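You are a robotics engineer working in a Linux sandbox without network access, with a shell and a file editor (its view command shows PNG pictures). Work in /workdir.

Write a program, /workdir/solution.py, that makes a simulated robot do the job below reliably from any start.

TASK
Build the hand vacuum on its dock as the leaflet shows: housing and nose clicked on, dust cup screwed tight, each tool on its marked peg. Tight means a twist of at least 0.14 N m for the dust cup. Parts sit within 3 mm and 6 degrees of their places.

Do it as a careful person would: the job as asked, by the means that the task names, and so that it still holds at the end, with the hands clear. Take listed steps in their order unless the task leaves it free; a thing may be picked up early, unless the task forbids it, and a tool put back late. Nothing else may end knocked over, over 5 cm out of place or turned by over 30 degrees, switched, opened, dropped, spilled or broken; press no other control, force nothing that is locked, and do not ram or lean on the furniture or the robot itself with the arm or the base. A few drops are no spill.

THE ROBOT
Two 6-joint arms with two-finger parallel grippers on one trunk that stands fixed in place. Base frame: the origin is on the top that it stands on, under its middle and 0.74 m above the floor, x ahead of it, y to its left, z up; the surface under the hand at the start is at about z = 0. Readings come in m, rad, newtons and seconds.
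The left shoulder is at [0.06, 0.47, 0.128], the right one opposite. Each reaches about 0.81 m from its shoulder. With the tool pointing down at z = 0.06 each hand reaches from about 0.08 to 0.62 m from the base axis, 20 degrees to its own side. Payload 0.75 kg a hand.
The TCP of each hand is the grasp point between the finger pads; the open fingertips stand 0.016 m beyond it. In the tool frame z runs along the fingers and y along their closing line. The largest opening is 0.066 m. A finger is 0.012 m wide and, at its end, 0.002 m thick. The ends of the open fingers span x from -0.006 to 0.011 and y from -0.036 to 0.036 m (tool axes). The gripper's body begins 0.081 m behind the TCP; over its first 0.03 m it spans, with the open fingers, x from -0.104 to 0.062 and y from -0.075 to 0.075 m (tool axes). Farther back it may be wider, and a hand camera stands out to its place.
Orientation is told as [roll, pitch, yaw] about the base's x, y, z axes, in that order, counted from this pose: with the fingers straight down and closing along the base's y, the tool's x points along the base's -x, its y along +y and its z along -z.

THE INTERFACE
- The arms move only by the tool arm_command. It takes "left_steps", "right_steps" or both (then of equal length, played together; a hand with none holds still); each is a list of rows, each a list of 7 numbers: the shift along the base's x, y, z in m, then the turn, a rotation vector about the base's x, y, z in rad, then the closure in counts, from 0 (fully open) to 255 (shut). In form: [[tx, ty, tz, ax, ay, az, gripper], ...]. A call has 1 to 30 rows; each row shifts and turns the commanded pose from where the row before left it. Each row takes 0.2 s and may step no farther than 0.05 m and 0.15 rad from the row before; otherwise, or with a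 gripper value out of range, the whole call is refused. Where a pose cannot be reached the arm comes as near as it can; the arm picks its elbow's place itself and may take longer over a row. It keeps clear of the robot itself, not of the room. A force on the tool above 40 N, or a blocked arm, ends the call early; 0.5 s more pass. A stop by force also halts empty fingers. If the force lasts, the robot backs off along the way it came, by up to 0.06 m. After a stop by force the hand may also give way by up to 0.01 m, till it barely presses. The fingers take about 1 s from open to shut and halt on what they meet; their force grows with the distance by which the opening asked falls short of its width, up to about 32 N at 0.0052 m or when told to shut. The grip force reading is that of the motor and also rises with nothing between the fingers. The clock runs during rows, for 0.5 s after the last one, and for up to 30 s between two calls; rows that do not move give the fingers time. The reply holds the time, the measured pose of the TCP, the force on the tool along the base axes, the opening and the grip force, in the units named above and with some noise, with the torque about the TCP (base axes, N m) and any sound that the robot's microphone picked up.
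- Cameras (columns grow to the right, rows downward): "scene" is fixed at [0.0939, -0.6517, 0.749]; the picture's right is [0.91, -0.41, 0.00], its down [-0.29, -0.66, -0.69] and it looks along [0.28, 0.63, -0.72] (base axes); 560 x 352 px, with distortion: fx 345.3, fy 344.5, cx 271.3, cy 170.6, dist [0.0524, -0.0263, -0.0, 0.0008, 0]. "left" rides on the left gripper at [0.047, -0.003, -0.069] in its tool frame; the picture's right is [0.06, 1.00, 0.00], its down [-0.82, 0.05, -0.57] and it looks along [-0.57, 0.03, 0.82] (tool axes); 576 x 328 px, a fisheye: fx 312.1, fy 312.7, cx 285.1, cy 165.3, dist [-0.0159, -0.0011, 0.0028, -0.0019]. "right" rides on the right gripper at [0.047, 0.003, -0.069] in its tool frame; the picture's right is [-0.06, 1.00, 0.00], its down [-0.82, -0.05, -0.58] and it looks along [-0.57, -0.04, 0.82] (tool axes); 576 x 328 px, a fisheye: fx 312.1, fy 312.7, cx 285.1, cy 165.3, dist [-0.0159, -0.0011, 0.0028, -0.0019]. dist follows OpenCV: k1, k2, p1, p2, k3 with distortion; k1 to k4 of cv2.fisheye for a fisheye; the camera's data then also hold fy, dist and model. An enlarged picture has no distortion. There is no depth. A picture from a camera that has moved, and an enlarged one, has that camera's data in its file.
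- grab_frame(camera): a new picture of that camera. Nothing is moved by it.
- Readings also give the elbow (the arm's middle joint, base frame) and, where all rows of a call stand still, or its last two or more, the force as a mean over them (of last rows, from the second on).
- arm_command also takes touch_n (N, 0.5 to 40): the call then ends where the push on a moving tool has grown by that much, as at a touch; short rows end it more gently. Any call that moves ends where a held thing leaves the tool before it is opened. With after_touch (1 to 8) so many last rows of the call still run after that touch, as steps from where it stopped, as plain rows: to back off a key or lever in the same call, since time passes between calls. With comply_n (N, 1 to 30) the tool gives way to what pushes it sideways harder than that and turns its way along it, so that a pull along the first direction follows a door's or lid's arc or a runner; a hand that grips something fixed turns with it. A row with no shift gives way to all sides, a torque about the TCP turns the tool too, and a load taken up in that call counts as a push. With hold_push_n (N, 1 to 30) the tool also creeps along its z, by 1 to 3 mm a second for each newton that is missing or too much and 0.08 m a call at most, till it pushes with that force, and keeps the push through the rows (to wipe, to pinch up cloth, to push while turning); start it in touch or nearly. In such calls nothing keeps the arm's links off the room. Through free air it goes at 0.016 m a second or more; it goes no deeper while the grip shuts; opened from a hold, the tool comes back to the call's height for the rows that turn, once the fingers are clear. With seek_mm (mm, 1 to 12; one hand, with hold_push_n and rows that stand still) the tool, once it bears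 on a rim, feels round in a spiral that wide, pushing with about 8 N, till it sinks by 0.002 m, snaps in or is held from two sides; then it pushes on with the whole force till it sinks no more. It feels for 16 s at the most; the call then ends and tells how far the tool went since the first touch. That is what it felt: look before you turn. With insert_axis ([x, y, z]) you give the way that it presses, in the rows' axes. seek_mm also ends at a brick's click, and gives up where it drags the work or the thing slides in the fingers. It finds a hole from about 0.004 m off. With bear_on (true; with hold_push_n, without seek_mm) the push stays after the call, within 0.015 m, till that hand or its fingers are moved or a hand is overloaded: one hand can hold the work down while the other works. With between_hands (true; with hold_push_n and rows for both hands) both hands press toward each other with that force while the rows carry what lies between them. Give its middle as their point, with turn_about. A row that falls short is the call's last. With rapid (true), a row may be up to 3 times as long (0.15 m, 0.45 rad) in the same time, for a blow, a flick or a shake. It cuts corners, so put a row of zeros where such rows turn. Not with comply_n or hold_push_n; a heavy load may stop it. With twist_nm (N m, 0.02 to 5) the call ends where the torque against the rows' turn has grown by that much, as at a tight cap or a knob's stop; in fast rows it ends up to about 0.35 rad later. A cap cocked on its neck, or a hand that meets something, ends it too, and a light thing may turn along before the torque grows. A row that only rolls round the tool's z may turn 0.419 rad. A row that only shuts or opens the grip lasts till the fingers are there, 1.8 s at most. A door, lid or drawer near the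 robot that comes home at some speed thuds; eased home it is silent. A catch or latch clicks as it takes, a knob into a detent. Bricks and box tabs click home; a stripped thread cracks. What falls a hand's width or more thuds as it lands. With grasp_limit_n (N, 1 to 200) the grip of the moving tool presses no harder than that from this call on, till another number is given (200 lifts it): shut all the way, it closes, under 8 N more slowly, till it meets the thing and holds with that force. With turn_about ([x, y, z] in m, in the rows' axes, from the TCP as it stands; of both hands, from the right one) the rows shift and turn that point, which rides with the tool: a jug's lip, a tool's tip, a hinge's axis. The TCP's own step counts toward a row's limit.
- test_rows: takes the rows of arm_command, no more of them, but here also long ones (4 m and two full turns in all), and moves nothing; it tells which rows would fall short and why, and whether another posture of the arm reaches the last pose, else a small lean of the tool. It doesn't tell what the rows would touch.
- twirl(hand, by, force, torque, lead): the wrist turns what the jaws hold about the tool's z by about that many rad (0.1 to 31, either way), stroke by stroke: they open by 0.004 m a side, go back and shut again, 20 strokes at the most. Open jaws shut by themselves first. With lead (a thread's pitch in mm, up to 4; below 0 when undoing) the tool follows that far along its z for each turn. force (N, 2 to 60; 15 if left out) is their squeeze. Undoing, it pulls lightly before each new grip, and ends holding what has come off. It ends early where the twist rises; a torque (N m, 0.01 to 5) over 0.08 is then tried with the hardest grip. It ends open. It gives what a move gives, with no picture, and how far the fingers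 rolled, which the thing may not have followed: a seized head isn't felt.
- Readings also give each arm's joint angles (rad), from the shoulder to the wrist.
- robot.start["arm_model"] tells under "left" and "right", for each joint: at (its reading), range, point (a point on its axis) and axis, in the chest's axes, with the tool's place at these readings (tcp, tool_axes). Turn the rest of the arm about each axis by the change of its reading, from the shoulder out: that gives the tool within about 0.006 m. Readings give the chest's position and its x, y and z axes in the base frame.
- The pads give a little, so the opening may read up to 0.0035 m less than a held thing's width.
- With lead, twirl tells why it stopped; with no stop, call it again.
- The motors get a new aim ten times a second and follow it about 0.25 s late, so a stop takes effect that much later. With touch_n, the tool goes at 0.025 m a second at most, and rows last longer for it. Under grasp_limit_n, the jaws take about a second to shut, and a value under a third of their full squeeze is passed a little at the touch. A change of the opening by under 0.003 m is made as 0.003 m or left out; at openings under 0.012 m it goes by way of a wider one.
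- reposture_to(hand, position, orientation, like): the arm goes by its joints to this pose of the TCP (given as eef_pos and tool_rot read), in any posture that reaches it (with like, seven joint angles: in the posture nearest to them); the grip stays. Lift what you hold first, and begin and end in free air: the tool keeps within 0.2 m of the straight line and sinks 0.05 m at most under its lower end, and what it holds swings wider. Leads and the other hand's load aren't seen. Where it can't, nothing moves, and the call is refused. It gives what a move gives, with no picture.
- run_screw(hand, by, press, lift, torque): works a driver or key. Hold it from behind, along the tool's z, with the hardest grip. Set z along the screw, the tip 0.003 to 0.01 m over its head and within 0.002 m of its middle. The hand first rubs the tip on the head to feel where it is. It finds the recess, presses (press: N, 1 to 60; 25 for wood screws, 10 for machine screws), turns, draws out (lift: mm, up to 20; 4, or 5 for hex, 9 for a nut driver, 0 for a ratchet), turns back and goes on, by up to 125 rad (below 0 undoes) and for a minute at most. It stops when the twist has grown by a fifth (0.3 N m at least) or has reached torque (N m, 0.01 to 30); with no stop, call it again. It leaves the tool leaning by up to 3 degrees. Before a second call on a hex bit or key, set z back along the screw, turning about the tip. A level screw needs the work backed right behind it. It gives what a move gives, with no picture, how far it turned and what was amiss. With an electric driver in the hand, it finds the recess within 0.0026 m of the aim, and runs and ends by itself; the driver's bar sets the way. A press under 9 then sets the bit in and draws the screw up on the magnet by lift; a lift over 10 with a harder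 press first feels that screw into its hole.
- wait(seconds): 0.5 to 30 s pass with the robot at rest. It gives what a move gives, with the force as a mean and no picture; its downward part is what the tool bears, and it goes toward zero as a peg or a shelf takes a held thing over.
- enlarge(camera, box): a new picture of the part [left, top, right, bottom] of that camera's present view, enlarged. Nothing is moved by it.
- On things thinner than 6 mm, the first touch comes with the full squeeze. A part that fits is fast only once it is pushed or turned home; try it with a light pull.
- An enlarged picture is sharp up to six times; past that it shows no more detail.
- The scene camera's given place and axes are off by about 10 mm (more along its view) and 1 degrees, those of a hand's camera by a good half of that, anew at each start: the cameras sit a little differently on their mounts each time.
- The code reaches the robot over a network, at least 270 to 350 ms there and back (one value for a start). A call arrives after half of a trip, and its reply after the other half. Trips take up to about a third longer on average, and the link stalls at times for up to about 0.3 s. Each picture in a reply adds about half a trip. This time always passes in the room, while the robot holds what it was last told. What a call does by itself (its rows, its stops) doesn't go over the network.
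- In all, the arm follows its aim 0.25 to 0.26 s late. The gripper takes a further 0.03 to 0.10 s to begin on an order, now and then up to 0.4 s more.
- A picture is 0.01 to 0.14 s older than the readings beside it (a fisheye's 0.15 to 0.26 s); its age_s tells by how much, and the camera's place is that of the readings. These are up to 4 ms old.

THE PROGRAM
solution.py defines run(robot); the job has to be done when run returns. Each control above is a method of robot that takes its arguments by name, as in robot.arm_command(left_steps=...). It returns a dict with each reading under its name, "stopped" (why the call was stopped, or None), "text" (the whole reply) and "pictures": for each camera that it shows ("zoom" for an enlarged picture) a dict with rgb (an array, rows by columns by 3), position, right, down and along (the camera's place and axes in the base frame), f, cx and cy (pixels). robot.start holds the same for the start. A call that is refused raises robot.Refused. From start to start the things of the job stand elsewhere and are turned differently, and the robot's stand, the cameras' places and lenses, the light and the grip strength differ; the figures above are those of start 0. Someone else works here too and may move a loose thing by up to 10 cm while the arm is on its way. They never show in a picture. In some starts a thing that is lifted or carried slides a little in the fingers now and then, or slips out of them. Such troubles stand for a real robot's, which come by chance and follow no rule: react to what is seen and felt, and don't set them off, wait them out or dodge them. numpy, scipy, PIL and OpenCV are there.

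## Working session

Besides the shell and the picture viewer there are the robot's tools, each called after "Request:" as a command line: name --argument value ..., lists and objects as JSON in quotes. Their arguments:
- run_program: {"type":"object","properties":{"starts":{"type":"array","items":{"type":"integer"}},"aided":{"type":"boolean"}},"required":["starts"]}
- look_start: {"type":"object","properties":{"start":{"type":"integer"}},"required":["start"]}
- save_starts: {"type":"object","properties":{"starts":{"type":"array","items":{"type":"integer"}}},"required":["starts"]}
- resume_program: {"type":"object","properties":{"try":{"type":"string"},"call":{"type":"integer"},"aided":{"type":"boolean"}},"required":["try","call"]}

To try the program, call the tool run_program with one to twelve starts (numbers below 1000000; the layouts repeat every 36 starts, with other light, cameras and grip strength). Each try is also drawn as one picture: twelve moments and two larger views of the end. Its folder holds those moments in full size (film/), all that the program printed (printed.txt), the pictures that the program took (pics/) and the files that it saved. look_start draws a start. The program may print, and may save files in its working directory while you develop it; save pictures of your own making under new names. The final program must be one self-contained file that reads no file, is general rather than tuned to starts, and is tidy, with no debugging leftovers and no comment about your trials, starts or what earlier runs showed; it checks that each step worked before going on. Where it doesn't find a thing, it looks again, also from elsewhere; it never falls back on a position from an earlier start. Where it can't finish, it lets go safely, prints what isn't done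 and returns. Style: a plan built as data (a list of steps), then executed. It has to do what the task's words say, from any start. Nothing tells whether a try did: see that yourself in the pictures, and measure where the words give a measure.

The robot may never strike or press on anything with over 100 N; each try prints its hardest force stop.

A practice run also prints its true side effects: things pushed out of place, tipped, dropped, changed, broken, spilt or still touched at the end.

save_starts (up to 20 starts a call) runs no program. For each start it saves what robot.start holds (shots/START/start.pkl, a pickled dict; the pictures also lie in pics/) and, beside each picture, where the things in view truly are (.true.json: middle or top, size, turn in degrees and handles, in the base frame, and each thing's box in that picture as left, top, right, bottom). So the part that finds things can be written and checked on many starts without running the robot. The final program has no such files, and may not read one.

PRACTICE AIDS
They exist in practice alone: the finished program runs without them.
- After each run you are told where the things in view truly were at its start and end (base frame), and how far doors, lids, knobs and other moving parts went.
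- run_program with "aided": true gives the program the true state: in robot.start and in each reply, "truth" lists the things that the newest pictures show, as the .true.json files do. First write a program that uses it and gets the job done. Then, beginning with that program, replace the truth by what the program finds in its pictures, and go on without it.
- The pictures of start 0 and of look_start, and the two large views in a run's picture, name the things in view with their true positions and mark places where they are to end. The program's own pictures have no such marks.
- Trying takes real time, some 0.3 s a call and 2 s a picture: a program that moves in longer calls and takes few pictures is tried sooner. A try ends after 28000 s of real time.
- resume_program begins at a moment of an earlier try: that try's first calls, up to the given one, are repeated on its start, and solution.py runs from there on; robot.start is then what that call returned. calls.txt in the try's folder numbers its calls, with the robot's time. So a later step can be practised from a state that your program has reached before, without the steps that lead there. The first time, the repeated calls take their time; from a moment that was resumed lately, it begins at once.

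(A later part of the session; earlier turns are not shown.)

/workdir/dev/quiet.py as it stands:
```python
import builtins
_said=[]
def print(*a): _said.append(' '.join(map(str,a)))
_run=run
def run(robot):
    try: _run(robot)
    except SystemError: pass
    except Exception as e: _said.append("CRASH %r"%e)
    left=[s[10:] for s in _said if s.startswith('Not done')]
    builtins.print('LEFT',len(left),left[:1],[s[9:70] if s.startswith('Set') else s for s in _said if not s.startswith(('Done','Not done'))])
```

```bash
cd /workdir; ls; ls src dev; wc -l src/*
```

```text
dev
pics
runs
shots
solution.py
src
start0
tmp
dev:
__pycache__
build.py
calib_fit.py
calib_model.py
colstat.py
core.py
data.py
dockfit.py
dry.py
exp_a.py
exp_b.py
exp_c.py
exp_survey.py
fake.py
fingfit.py
fit_prof.py
foam.py
fric.py
gt.py
hooks.py
init_poses.py
leaffit.py
lib.py
mont.py
pics_at.py
prof0.py
prof1.py
quiet.py
resume.py
rough.py
scores.py
sim.py
smoke.py
t_band.py
t_body.py
t_calib.py
t_close.py
t_drift.py
t_edge.py
t_find.py
t_foam.py
t_foot.py
t_mem.py
t_perch.py
t_post.py
t_post2.py
t_probe.py
t_roll.py
t_shove.py
t_shove2.py
t_slot.py
t_spin.py
t_survey.py
t_swing.py
t_tip.py
t_tip2.py
t_tip3.py
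t_why.py
t_wide.py
t_yaw.py
vis.py

src:
a_geometry.py
b_shapes.py
c_vision.py
d_arm.py
e_cell.py
f_calibration.py
g_finding.py
h_grips.py
i_eyes.py
j_hands.py
k_job.py
   191 src/a_geometry.py
   330 src/b_shapes.py
   276 src/c_vision.py
   194 src/d_arm.py
   202 src/e_cell.py
    87 src/f_calibration.py
   245 src/g_finding.py
   229 src/h_grips.py
   186 src/i_eyes.py
   167 src/j_hands.py
   339 src/k_job.py
  2446 total
```

```bash
cd /workdir; cat dev/build.py; cat dev/exp_a.py; cat dev/exp_b.py; cat dev/resume.py; cat dev/hooks.py
```

```text
"""python3 dev/build.py [final | dev/exp_x.py]  -> solution.py (and dev/core.py for offline use)"""
import sys,glob,re
src=''.join(open(f).read() for f in sorted(glob.glob('/workdir/src/*.py')))
arg=sys.argv[1] if len(sys.argv)>1 else ''
devsrc="import os,sys; os.environ['OPENBLAS_NUM_THREADS']='1'; sys.path.insert(0,'/workdir/dev')\n"+src
open('/workdir/dev/core.py','w').write(devsrc)
if arg=='final': out=''.join(l for l in src.splitlines(True) if not l.rstrip().endswith('#DEV'))
elif arg=='core': sys.exit()
else: out=devsrc+(open(arg).read() if arg else '')
open('/workdir/solution.py','w').write(out); compile(out,'solution.py','exec'); print(len(out.splitlines()),'lines')

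dev.most = 9
exec(open('/workdir/dev/quiet.py').read())
dev.most = 5
dev.cp = '/workdir/runs/028_start188/cp_review.pkl'
exec(open('/workdir/dev/resume.py').read())
_run0=run
def run(robot):
    import pickle
    robot.start['pictures']=pickle.load(open('/workdir/shots/0/start.pkl','rb'))['pictures']
    _run0(robot)
"""development hooks (stripped from the final program)"""
import os; os.environ['OPENBLAS_NUM_THREADS']='1'
import pickle,time,cv2,numpy as np,traceback,sys
np.set_printoptions(precision=4,suppress=True,linewidth=200)
PLAIN={'stops so far','t','text','stopped','pictures','chest position','chest axes','truth'}
class Dev:
    n=0; t=0; k=0; truth=None; file=None; echo=False; cell=None; cp=None; stop_at=None; strokes=14; cps=0; troubles=0; most=99
    def grip(s,stroke): return 20
    def call(s,cell,control,arguments,reply):
        s.n+=1; s.t=reply.get('t',s.t); s.cell=cell
        if reply.get('truth'): s.truth={t['name']:t for t in reply['truth']}
        extra={k:v for k,v in reply.items() if k not in PLAIN and not k.startswith(('left_','right_')) and 'joints allow' not in k and 'it has an f' not in k}
        if reply.get('stopped') or extra: log('  !!',control,reply.get('stopped'),str(extra)[:400])
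        s.reply=reply
    def told(s,name):
        if s.truth and name in s.truth: log('      truth',s.truth[name])
    def trouble(s):
        log('   at',[(f.name,f.lineno) for f in traceback.extract_tb(sys.exc_info()[2])]); s.troubles+=1
        if s.troubles>s.most: raise SystemError('too many troubles')
    def ending(s):
        import resource; log('peak MB',resource.getrusage(resource.RUSAGE_SELF).ru_maxrss//1024)
        if sys.exc_info()[0]: log(traceback.format_exc())
    def check(s,things):
        import json,glob
        T={}
        for f in glob.glob('/workdir/shots/%d/pics/*.true.json'%(s.start()%36)):
            d=json.load(open(f)); d=d if isinstance(d,list) else d.get('things',d); T.update({t['name']:t for t in d})
        o=[]
        for n,t in T.items():
            if n.split()[0] in ('hand','charging'): continue
            if n not in things: o.append(n+' MISSING'); continue
            c=things[n].shape.corners@things[n].pose[:3,:3].T+things[n].pose[:3,3]; e=np.linalg.norm((c.min(0)+c.max(0))/2-t['centre'])*1e3; a=np.degrees(np.arccos(np.clip(things[n].pose[2,2],-1,1)))-(t.get('tilt') or 0)
            if e>16 or (abs(a)>12 and 'foam' not in n): o.append('%s off %.0f mm %.0f deg'%(n,e,a))
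        log('survey check',o)
    def checkpoint(s,job,step):
        tag=(step.action+' '+step.part).strip().replace(' ','_')
        if os.path.exists('cp_%s.pkl'%tag): s.cps+=1; tag+='_%d'%s.cps
        arms=[{k:(v.name if k=='load' and v else tuple(v) if k=='grip' and v else v) for k,v in a.__dict__.items() if k!='cell'} for a in job.cell.arms]
        pickle.dump(dict(call=s.n,done=[(d.action,d.part) for d in job.done],things={k:t.pose for k,t in job.things.items() if isinstance(k,str)},arms=arms,heard=job.cell.heard,setbacks=job.cell.setbacks),open('cp_%s.pkl'%tag,'wb')); log('checkpoint',tag,'call',s.n)
        if s.stop_at==(step.action,step.part): raise KeyboardInterrupt('planned stop') if 0 else SystemError('planned stop')
    def restore(s,job,f,g):
        d=pickle.load(open(f,'rb')); shapes=dict(g['PARTS'],dock=g['DOCK'],board=g['BOARD'],leaflet=g['LEAFLET']); job.things.clear(); s.n=d['call']
        job.done={p for p in g['PLAN'] if (p.action,p.part) in d.get('done',[])}; job.cell.heard=d.get('heard',''); job.cell.setbacks=d.get('setbacks',0)
        job.things.update({k:g['Thing'](k,shapes[k],p) for k,p in d['things'].items()})
        for a,v in zip(job.cell.arms,d['arms']): a.__dict__.update(v); a.load=job.things.get(a.load); a.grip=a.grip and g['Grip'](*a.grip)
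    def resume(s,job,g):
        if s.cp: s.restore(job,s.cp,g)
    def start(s): return int(os.getcwd().split('start')[-1].split('_')[0])
dev=Dev()
def log(*a):
    if dev.echo: print(*a); return
    if dev.file is None: dev.file=open('log.txt','w')
    print('%4d %5.0f %4.0f'%(dev.n,dev.t,time.process_time()),*a,file=dev.file,flush=True)
def overlay(view,things,others=()):
    im=(255*(view.rgb[...,::-1]/255.)**0.7).astype(np.uint8).copy()
    for t in things:
        for u in view.trace(t,[*things,*others],spacing=8)[1]: cv2.circle(im,tuple(np.round(u*8).astype(int)),8,(0,0,255),-1,16,3)
    return im
def keep(tag,view,things=(),others=(),**more):
    if dev.echo: return
    dev.k+=1; name='v%03d_%s'%(dev.k,tag.replace(' ','_'))
    cell=view.arm.cell
    d=dict(png=cv2.imencode('.jpg',view.rgb,[1,98,cv2.IMWRITE_JPEG_SAMPLING_FACTOR,cv2.IMWRITE_JPEG_SAMPLING_FACTOR_444])[1],f=view.focal,c=view.centre,pose=view.pose,arm=view.arm.name,readings=view.readings,hands=[(b.name,b.pose,b.shape.members[0][0].members[0][1][1,3]*2) for b in view.blockers],
           things={t.name:t.pose for t in things},world={k:t.pose for k,t in cell.things.items()},truth=dev.truth,call=dev.n,**more)
    pickle.dump(d,open(name+'.pkl','wb')); cv2.imwrite(name+'.jpg',overlay(view,list(things),others),[1,80]); log('    kept',name)
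```

```bash
cd /workdir; cat src/a_geometry.py src/b_shapes.py
```

```text
"""Builds the hand vacuum on its dock.

The hand cameras calibrate the arms on the dock and find the parts by fitting their
shapes to the edges in the pictures. PLAN lists the leaflet's steps. Each part is
taken (and set down again where no grip suits both ends), lined up over its place
under the eyes of both hands, put on, and looked at before the next step begins.
Lengths are in metres, except in the tables of shapes, which are in millimetres.
"""
import itertools
from collections import namedtuple
from contextlib import suppress
from copy import copy
from dataclasses import dataclass
from functools import cache, cached_property

import cv2
import numpy as np
from scipy.optimize import approx_fprime
from scipy.spatial import ConvexHull
from scipy.spatial.distance import cdist
from scipy.spatial.transform import Rotation
from hooks import log, keep, dev  #DEV

cv2.setNumThreads(1)
MM, DEG = 1e-3, np.pi / 180
UP = np.array([0.0, 0.0, 1.0])
ORIGIN, NOTHING = np.zeros(3), np.zeros((0, 3))
RANDOM = np.random.default_rng(0)


class Trouble(Exception):
    """A move or a look did not go as it should."""


class Stopped(Trouble):
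    """The robot ended a move early."""


class Unseen(Trouble):
    """A picture does not show a thing where it was thought to be."""


class NoWay(Trouble):
    """No free way leads to a posture."""


# ---------------------------------------------------------------- geometry

def norm(v):
    return np.sqrt(np.square(v).sum(-1))


def unit(v):
    return np.asarray(v) / (norm(v)[..., None] + 1e-12)


def wrap(angle, period=2 * np.pi):
    return (angle + period / 2) % period - period / 2


def grid(*axes):
    return np.array(list(itertools.product(*axes)), float)


def turn(vector):
    return Rotation.from_rotvec(vector).as_matrix()


def turn_of(axes):
    return Rotation.from_matrix(axes).as_rotvec()


def about(axis, angle):
    """Rotations about the coordinate axis 0, 1 or 2."""
    i, j = (axis + 1) % 3, (axis + 2) % 3
    R = np.zeros(np.shape(angle) + (3, 3))
    R[..., axis, axis] = 1
    R[..., i, i] = R[..., j, j] = np.cos(angle)
    R[..., j, i] = np.sin(angle)
    R[..., i, j] = -R[..., j, i]
    return R


def pose(position=(0, 0, 0), axes=np.eye(3)):
    T = np.zeros(np.broadcast_shapes(np.shape(position)[:-1], axes.shape[:-2]) + (4, 4))
    T[..., :3, :3], T[..., :3, 3], T[..., 3, 3] = axes, position, 1
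    return T


def invert(T):
    return np.linalg.inv(T)


def carry(T, points):
    """Points of the frame T, told in the frame above it."""
    origin = T[..., :3, 3] if np.ndim(points) == 1 else T[..., None, :3, 3]
    return points @ np.swapaxes(T[..., :3, :3], -1, -2) + origin


def local(T, points):
    return (points - T[:3, 3]) @ T[:3, :3]


def shifted(T, shift):
    return pose(T[..., :3, 3] + shift, T[..., :3, :3])


def backed(tools, distance):
    return shifted(tools, -distance * tools[..., :3, 2])


def nudged(T, step, pivot):
    """T turned by step[3:] about the pivot and shifted by step[:3]."""
    R = turn(step[3:])
    return pose(pivot + step[:3] + R @ (T[:3, 3] - pivot), R @ T[:3, :3])


def gap(goal, now, point=ORIGIN):
    """Shift of the point and turn that lead from one pose to the other."""
    return np.r_[carry(goal, point) - carry(now, point), turn_of(goal[:3, :3] @ now[:3, :3].T)]


def pointing(heading, tilt):
    """Axes of a tool that points along the heading, tilted up from straight down."""
    return about(2, heading) @ about(1, np.pi - tilt)


def lean(T):
    return np.arccos(np.clip(T[..., 2, 2], -1, 1))


def yaw(T):
    return np.arctan2(T[..., 1, 0], T[..., 0, 0])


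def level(T):
    return pose(T[:3, 3], about(2, yaw(T)))


# ---------------------------------------------------------------- kinematics

LOWEST = np.array([-3.0, -1.7, 0.15, -2.95, 0.25, -2.95])
HIGHEST = np.array([3.0, 1.17, 3.0, 2.95, 2.1, 2.95])
UPPER_ARM, FOREARM, HAND = np.array([0.06, 0.0, 0.3]), 0.3, 0.2


def shoulder(side):
    return np.array([0.06, 0.47 * side, 0.128])


def links(side, q):
    """Tool pose, elbow, wrist and joint axes. Side is 1 for the left arm, -1 for the right."""
    waist = about(2, -side * q[..., 0])
    elbow = shoulder(side) + waist @ about(1, q[..., 1]) @ UPPER_ARM
    forearm = waist @ about(1, q[..., 1] + q[..., 2]) @ about(2, -side * q[..., 3])
    wrist = elbow + FOREARM * forearm[..., 2]
    tool = forearm @ about(1, q[..., 4]) @ about(2, -side * q[..., 5])
    axes = np.stack([-side * waist[..., 2], waist[..., 1], waist[..., 1],
                     -side * forearm[..., 2], forearm[..., 1], -side * tool[..., 2]], -2)
    return pose(wrist + HAND * tool[..., 2], tool), elbow, wrist, axes


def forward(side, q):
    return links(side, q)[0]


def jacobian(side, q, point=ORIGIN):
    tool, elbow, wrist, axes = links(side, q)
    pivots = np.array([shoulder(side)] * 2 + [elbow] * 2 + [wrist] * 2)
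    return np.c_[np.cross(axes, carry(tool, point) - pivots), axes].T


def inverse(side, T):
    """Joint angles for tool poses, NaN where a pose is out of reach."""
    d = T[..., :3, 3] - HAND * T[..., :3, 2] - shoulder(side)
    upper, crank = norm(UPPER_ARM), np.arctan2(UPPER_ARM[0], UPPER_ARM[2])
    cosine = (norm(d) ** 2 - upper ** 2 - FOREARM ** 2) / (2 * upper * FOREARM)
    bend = np.arccos(np.clip(cosine, -1, 1))
    waist = np.arctan2(d[..., 1], d[..., 0])
    lift = (np.arctan2(norm(d[..., :2]), d[..., 2]) - crank
            - np.arctan2(FOREARM * np.sin(bend), upper + FOREARM * cosine))
    M = about(1, -(lift + bend + crank)) @ about(2, -waist) @ T[..., :3, :3]
    q = np.stack([-side * waist, lift, bend + crank,
                  -side * np.arctan2(M[..., 1, 2], M[..., 0, 2]), lean(M),
                  -side * np.arctan2(M[..., 2, 1], -M[..., 2, 0])], -1)
    reached = (abs(cosine) < 0.975) & (q > LOWEST).all(-1) & (q < HIGHEST).all(-1)
    return np.where(reached[..., None], q, np.nan)


def reachable(q):
    return np.isfinite(q[..., 0])


# ---------------------------------------------------------------- shapes
# A shape tells, in its own frame, which edges an eye sees (as points and tangents),
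# which points it hides from an eye, and how far points are from it.

PAINTS = {  # ranges of brightness, red over green, green over blue (logarithms, 0 is the board), roughness
    'plain': [(-0.68, 1.5), (-0.15, 0.15), (-0.2, 0.15)],
    'mesh': [(-0.9, 1.5), (-0.05, 0.05), (-0.12, 0.06), (0.31, 9)],
    'dark': [(-9, -0.52), (-0.2, 0.15), (-0.2, 0.15)],
    'white': [(0.1, 1.5), (-0.06, 0.04), (-0.1, 0.05)],
    'teal': [(-9, 0.3), (-9, -0.16), (-0.3, 0.1)],
    'yellow': [(-9, 0.4), (0.1, 0.48), (0.55, 9)],
    'orange': [(-9, 0.4), (0.42, 9), (0.1, 1.1)],
    'tan': [(-9, -0.2), (0.14, 0.55), (0.1, 0.6)]}
SOFTNESS = 0.15, 0.02, 0.04, 0.2  # of these ranges' ends
SPOT = 6 * MM


class Shape:
    def bound(self, corners):
        self.corners = corners
        self.middle = (corners.min(0) + corners.max(0)) / 2
        self.radius = norm(corners - self.middle).max()

    def sketch(self, eye):
        """A few edge points with tangents and weights, and a few spots with their paints."""
        points, tangents = self.edges(eye, self.radius / 11)
        return points, tangents, np.ones(len(points)), np.zeros((0, 3)), np.zeros(0, int)


def along_lines(lines, step):
    points, tangents = [np.zeros((0, 3))], [np.zeros((0, 3))]
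    for a, b in lines:
        count = max(1, int(norm(b - a) / step + 0.5))
        points.append(a + np.outer((np.arange(count) + 0.5) / count, b - a))
        tangents.append(np.tile(unit(b - a), (count, 1)))
    return np.vstack(points), np.vstack(tangents)


class Turned(Shape):
    """A body of revolution from rings (radius, height[, stretch along y]) round its section."""

    def __init__(self, rings, paints=()):
        self.paints, self.sketches = paints, {}
        self.rings = np.array([(*ring, 0)[:3] for ring in rings], float) * MM
        r, z, stretch = self.rings.T
        self.height, self.round = z.max(), not stretch.any()
        order = np.argsort(z)
        self.stretch = z[order], np.maximum.accumulate(stretch[order])
        section = np.zeros((int(self.height * 1e4) + 22, int(r.max() * 1e4) + 12), np.uint8)
        outline = np.c_[np.where(r > 0, r, -MM), z + MM] * 1e4
        cv2.fillPoly(section, [outline.round().astype(np.int32)], 1)
        self.solid = cv2.erode(section, np.ones((4, 4), np.uint8)) > 0
        filled = np.maximum.accumulate(section[:, ::-1], 1)[::5, ::-5]
        free = 1 - np.pad(filled, ((140, 140), (0, 140)))
        self.distances = (cv2.distanceTransform(free, cv2.DIST_L2, 5)
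                          - cv2.distanceTransform(1 - free, cv2.DIST_L2, 5)) * 0.5 * MM
        self.bound(np.vstack([self.ring(k, np.arange(12) * np.pi / 6) for k in range(len(r))]))

    def ring(self, k, angle):
        r, z, stretch = self.rings[k % len(self.rings)]
        sine = np.sin(angle)
        return np.stack([r * np.cos(angle), r * sine + stretch * np.sign(sine), z + 0 * angle], -1)

    def radial(self, x, y, z):
        return np.hypot(x, y if self.round else np.maximum(abs(y) - np.interp(z, *self.stretch), 0))

    def distance(self, points):
        x, y, z = np.moveaxis(points, -1, 0)
        rows, columns = self.distances.shape
        return self.distances[np.clip(z * 2e3 + 142.5, 0, rows - 1).astype(int),
                              np.minimum(self.radial(x, y, z) * 2e3, columns - 1).astype(int)]

    def hides(self, points, eye):
        ray, offset = unit(eye - points), self.middle - points
        ahead = (offset * ray).sum(1)
        half = np.sqrt(np.maximum(ahead ** 2 - norm(offset) ** 2 + self.radius ** 2, 0))
        near, far = np.maximum(ahead - half, 0.3 * MM), np.minimum(ahead + half, norm(eye - points))
        hidden = near < far
        t = (near[hidden, None] + np.outer((far - near)[hidden], np.linspace(0, 1, 90) ** 1.3)).astype(np.float32)
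        points, ray = points[hidden].astype(np.float32), ray[hidden].astype(np.float32)
        hidden[hidden] = self.fills(*(points[:, k, None] + t * ray[:, k, None] for k in range(3))).any(1)
        return hidden

    def fills(self, x, y, z):
        rows, columns = self.solid.shape
        return self.solid[np.clip(z * 1e4 + 10.5, 0, rows - 1).astype(int),
                          np.minimum(self.radial(x, y, z) * 1e4 + 0.5, columns - 1).astype(int)]

    def sketch(self, eye):
        sight = unit(eye - self.middle)
        heading = np.arctan2(sight[1], sight[0])
        key = round(np.arccos(sight[2]) / 0.12), 0 if self.round else round(heading / 0.2)
        if key not in self.sketches:
            axes = about(2, key[1] * 0.2) @ about(1, key[0] * 0.12)
            self.sketches[key] = *self.outline(axes), *self.painted_spots(axes)
        points, tangents, weights, spots, paints = self.sketches[key]
        R = about(2, -heading * self.round)
        return points @ R, tangents @ R, weights, spots @ R, paints

    def outline(self, axes):
        """Edges seen against the last of the axes. Those that run together share their weight."""
        points, tangents = self.edges(self.middle + 0.35 * axes[:, 2], SPOT)
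        flat, runs = points @ axes[:, :2], tangents @ axes[:, :2]
        apart, ways = flat[:, None] - flat, unit(runs)
        along, across = (apart * ways).sum(2), (apart * ways[:, ::-1] * (1, -1)).sum(2)
        crowd = np.exp(-np.pi * (along / SPOT) ** 2 - (across / (3 * MM)) ** 2) * (ways @ ways.T) ** 4
        return points, tangents, norm(runs) / np.maximum(crowd @ norm(runs), 1)

    def painted_spots(self, axes):
        across = np.arange(-self.radius, self.radius, SPOT)
        depths = np.outer(np.linspace(self.radius, -self.radius, 120), UP)
        rays = self.middle + (grid(across, across, [0])[:, None] + depths) @ axes.T
        hits = self.fills(*np.moveaxis(rays, -1, 0))
        spots = rays[hits.any(1), hits.argmax(1)[hits.any(1)]]
        paints = np.zeros(len(spots), int)
        for name, bottom, top, radius in self.paints:
            paints[(spots[:, 2] > bottom * MM) & (spots[:, 2] < top * MM)
                   & (self.radial(*spots.T) < radius * MM)] = list(PAINTS).index(name)
        return spots, paints

    def edges(self, eye, step):
        points, tangents, lines = [], [], []
        around = np.linspace(0, 2 * np.pi, 181)
        for k, (r, z, stretch) in enumerate(self.rings):
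            if r == 0:
                continue
            count = 2 * max(4, int(np.pi * r / step))
            angle = (np.arange(count) + 0.5) * 2 * np.pi / count
            points.append(self.ring(k, angle))
            tangents.append(np.c_[-np.sin(angle), np.cos(angle), 0 * angle])
            if stretch > step:
                lines += [np.array([(x, -stretch, z), (x, stretch, z)]) for x in (r, -r)]
            rise = self.rings[(k + 1) % len(self.rings)] - self.rings[k]
            if rise[1] > 0.5 * MM and r + rise[0] > 0:
                level = self.rings[k] + rise * (eye[2] - z) / rise[1]
                facing = (eye[0] * np.cos(around) + eye[1] * np.sin(around)
                          - level[0] - level[2] * abs(np.sin(around)))
                for j in np.flatnonzero(facing[:-1] * facing[1:] < 0):
                    limb = around[j] + around[1] * facing[j] / (facing[j] - facing[j + 1])
                    lines.append((self.ring(k, limb), self.ring(k + 1, limb)))
        straight = along_lines(lines, step)
        points, tangents = np.vstack(points + [straight[0]]), np.vstack(tangents + [straight[1]])
        seen = ~self.hides(points, eye)
        return points[seen], tangents[seen]


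class Hull(Shape):
    """A convex body round some corners, with the straight edges that show on it."""

    def __init__(self, corners, lines=()):
        self.bound(np.array(corners, float) * MM)
        self.planes = np.unique(ConvexHull(self.corners).equations.round(6), axis=0)
        self.lines = np.array(lines, float) * MM

    def distance(self, points):
        return (points @ self.planes[:, :3].T + self.planes[:, 3]).max(-1)

    def hides(self, points, eye):
        out = points @ self.planes[:, :3].T + self.planes[:, 3] + 0.5 * MM
        slope = (eye - points) @ self.planes[:, :3].T + 1e-12
        enter = np.where(slope < 0, -out / slope, 0).max(1, initial=0)
        return enter < np.where(slope > 0, -out / slope, 1).min(1, initial=1)

    def edges(self, eye, step):
        return along_lines(self.lines, step)


class Slab(Hull):
    """A box whose edges are rounded."""

    def __init__(self, length, width, bottom, top, rounding):
        super().__init__(grid((-length / 2, length / 2), (-width / 2, width / 2), (bottom, top)))
        self.rounding = rounding * MM
        self.core = self.corners.max(0) - self.middle - self.rounding

    def hides(self, points, eye):
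        return super().hides(points + UP * self.rounding, eye)

    def edges(self, eye, step):
        lines = []
        for k, a, b, way in itertools.product(range(3), *[(1, -1)] * 3):
            run, signs = np.eye(3)[k], np.roll([0, a, b], k)
            centre = self.middle + self.core * signs
            sight = (eye - centre) * (1 - run)
            sine = min(1, self.rounding / norm(sight))
            normal = sine * unit(sight) + way * np.sqrt(1 - sine ** 2) * np.cross(run, unit(sight))
            if (normal * signs).min() >= 0 and normal[2] > -0.5:
                lines.append(centre + self.rounding * normal + np.outer((-1, 1), run * self.core))
        return along_lines(lines, step)


class Group(Shape):
    """Shapes that belong together, each with its pose."""

    def __init__(self, members):
        self.members = members
        self.bound(np.vstack([carry(T, shape.corners) for shape, T in members]))

    def distance(self, points):
        return np.min([shape.distance(local(T, points)) for shape, T in self.members], 0)

    def hides(self, points, eye, but=None):
        hidden = np.zeros(len(points), bool)
        for k, (shape, T) in enumerate(self.members):
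            if k != but:
                hidden |= shape.hides(local(T, points), local(T, eye))
        return hidden

    def edges(self, eye, step):
        points, tangents = [], []
        for k, (shape, T) in enumerate(self.members):
            own, runs = shape.edges(local(T, eye), step)
            seen = ~self.hides(carry(T, own), eye, but=k)
            points.append(carry(T, own[seen]))
            tangents.append(runs[seen] @ T[:3, :3].T)
        return np.vstack(points), np.vstack(tangents)


class Squashed(Shape):
    """A soft shape, pinched to a share of its width along a line."""

    def __init__(self, shape, line, share):
        bulge = share ** -0.17
        self.map = bulge * np.eye(3) + (share - bulge) * np.outer(line, line)
        self.shape, self.back, self.round = shape, np.linalg.inv(self.map), shape.round
        self.bound(shape.corners @ self.map)

    def distance(self, points):
        return self.shape.distance(points @ self.back)

    def hides(self, points, eye):
        return self.shape.hides(points @ self.back, eye @ self.back)

    def edges(self, eye, step):
        points, tangents = self.shape.edges(eye @ self.back, step)
        return points @ self.map, unit(tangents @ self.map)


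@dataclass(eq=False)
class Thing:
    name: str
    shape: Shape
    pose: np.ndarray

    @property
    def centre(self):
        return carry(self.pose, self.shape.middle)

    def at(self, where):
        return Thing(self.name, self.shape, where)


# The gripper, in the tool frame. A finger's y counts from its inner face.
FINGER_LEVELS = [(16, -2, 10, 0, 2), (8, -5, 11, 0.5, 5), (0, -8, 12, 1, 9), (-10, -11, 14, 2, 13),
                 (-21, -15, 17, 3, 18), (-33, -20, 23, 4, 23), (-45, -24, 30, 5, 27),
                 (-58, -28, 28, 6, 29), (-76, -20, 20, 6, 29)]  # z, range of x, range of y
FINGER_POINTS = np.vstack([grid((x0, (x0 + x1) / 2, x1), (y0, y1), (z,))
                           for z, x0, x1, y0, y1 in FINGER_LEVELS])
FINGER = Hull(FINGER_POINTS, [[(8.7, 0, 15.1), (-0.4, -0.2, 14.7)],
                              [(-1.5, 0, 13.8), (-14.2, 3.6, -20.6)],
                              [(8.7, 1.8, 14.7), (15.6, 17.5, -20.3)]])
PALM = Group([(Hull(grid(*box)), pose()) for box in (
    [(-22, 25), (-77, 77), (-102, -77)], [(-42, 25), (-35, 35), (-230, -102)],
    [(-115, -42), (-25, 25), (-145, -100)])])
PALM_BALLS = np.vstack([grid((-8, 12), np.linspace(-64, 64, 7), (-90,), (16,)),
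                        [(50, 0, -87, 17), (-88, 0, -122, 31), (-55, 0, -128, 20),
                         (-10, 0, -128, 40), (0, 0, -168, 42), (0, 0, -205, 42)]]) * MM
WIDEST = 66 * MM


def finger_points(opening):
    one = FINGER_POINTS * MM + np.multiply.outer(opening, (0, 0.5, 0))[..., None, :]
    return np.concatenate([one, one * (1, -1, 1)], -2)


def fingers(opening):
    return Group([(FINGER, pose((0, way * opening / 2, 0), np.diag([1.0, way, 1.0])))
                  for way in (1, -1)])


# The dock: its origin is on the board, its x runs from the socket to the pegs.
SOCKET_AT = np.array([-65, 0, 16]) * MM
PEGS_AT = np.array([(2.15, 8, 16), (47.15, 8, 16), (92.15, 8, 16)]) * MM
SOCKET = Turned([(0, -2), (33, -0.1), (33, 16), (31, 18), (27.6, 18), (25.6, 16), (25.6, 0),
                 (14, 0), (12, 0), (6, 0), (4, 0), (0, 0)])
PEG = Turned([(0, -0.1), (9.5, -0.1), (9.5, 16), (7.5, 18), (0, 18)])
PLATE = Slab(240, 100, 1.5, 15.9, 4.85)
DOCK = Group([(PLATE, pose()), (SOCKET, pose(SOCKET_AT))] + [(PEG, pose(place)) for place in PEGS_AT])
BOARD_TOP = 12 * MM
BOARD = Slab(320, 780, 0, 12, 0.5)
CARD = [(48, 210, 265), (-96, 210, 3), (-96, -210, 3), (48, -210, 265)]
LEAFLET = Hull(CARD + [(96, 210, 0), (96, -210, 0)], list(zip(CARD, CARD[1:])))

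# The parts stand on z = 0. Each has its rings, and paints from one height to another, out to a radius.
PARTS = {
    'battery handle': Turned(
        [(0, 0), (23, 0), (25, 2), (25, 58), (21.5, 58), (21.5, 68.8), (20.5, 70), (19.7, 70),
         (18.5, 68.8), (18.5, 58), (0, 58)], [('teal', -1, 58, 99), ('dark', 58, 99, 99)]),
    'fan motor': Turned(
        [(0, 0), (16.5, 0), (18, 1.5), (18, 22), (18, 30.2), (20.5, 30.2), (20.5, 36), (18.5, 38), (0, 38)],
        [('tan', 22, 30, 99), ('dark', 30, 99, 99), ('plain', 30, 99, 12)]),
    'motor housing': Turned(
        [(23.2, 0), (25, 0), (25, 48), (22, 48), (22, 59), (19.3, 59), (19.3, 48), (5, 48), (5, 80),
         (3.3, 82), (0, 82), (0, 44), (22, 44), (22, 1.2)], [('dark', -1, 59, 99)]),
    'foam filter': Turned(
        [(6.5, 0), (17.4, 0), (18.6, 1.1), (18.6, 20.9), (17.4, 22), (5.5, 22), (5.5, 1.1)], [('yellow', -1, 99, 99)]),
    'pleated filter': Turned(
        [(7, 0), (16.5, 0), (16.5, 4), (15.9, 4), (13.9, 32), (14.5, 32), (14.5, 35), (13.5, 36), (0, 36),
         (0, 20), (5.5, 20), (5.5, 1.5)], [('orange', -1, 4, 99), ('orange', 32, 99, 99)]),
    'mesh shroud': Turned(
        [(20.6, 0), (21.4, 0), (21.4, 50), (19.4, 52), (0, 52), (0, 50), (19.4, 50), (19.4, 1.2)],
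        [('mesh', 10, 42, 99), ('dark', 2, 51, 20)]),
    'dust cup': Turned(
        [(22.4, 0), (25, 0), (25, 11.8), (25, 72), (25, 75), (12, 75), (12, 85.8), (10.8, 87), (9, 87),
         (9, 72), (22.4, 72)], [('teal', -1, 12, 99), ('teal', 72, 99, 99)]),
    'nose cone': Turned(
        [(12.8, 0), (24, 0), (24, 8), (20, 12.5), (9.5, 22), (9.5, 35.2), (8.7, 36), (7, 36), (7, 12.5),
         (12.1, 12.5), (12.1, 0.9)], [('white', -1, 99, 99)]),
    'slot nozzle': Turned(
        [(11, 0), (13, 0), (13, 24), (4.1, 85, 7.1), (2.4, 85, 7.1), (10, 24), (10, 1)], [('dark', -1, 99, 99)]),
    'dusting brush': Turned(
        [(11, 0), (13, 0), (13, 24), (17, 30), (17, 34), (16.2, 34), (17, 52), (10, 52), (10, 24), (10, 1)],
        [('dark', -1, 34, 99), ('tan', 34, 99, 99)]),
    'wide nozzle': Turned(
        [(11, 0), (13, 0), (13, 24), (6.2, 58, 22), (4.6, 58, 22), (10, 24), (10, 1)], [('dark', -1, 99, 99)]),
}
SOFT = {'foam filter': 2}  # N of grip for what gives between the fingers
LYING = dict(zip(PARTS, (90, 87, 90, 90, 93, 90, 90, 116, 94, 87, 100)))  # degrees from upright
```

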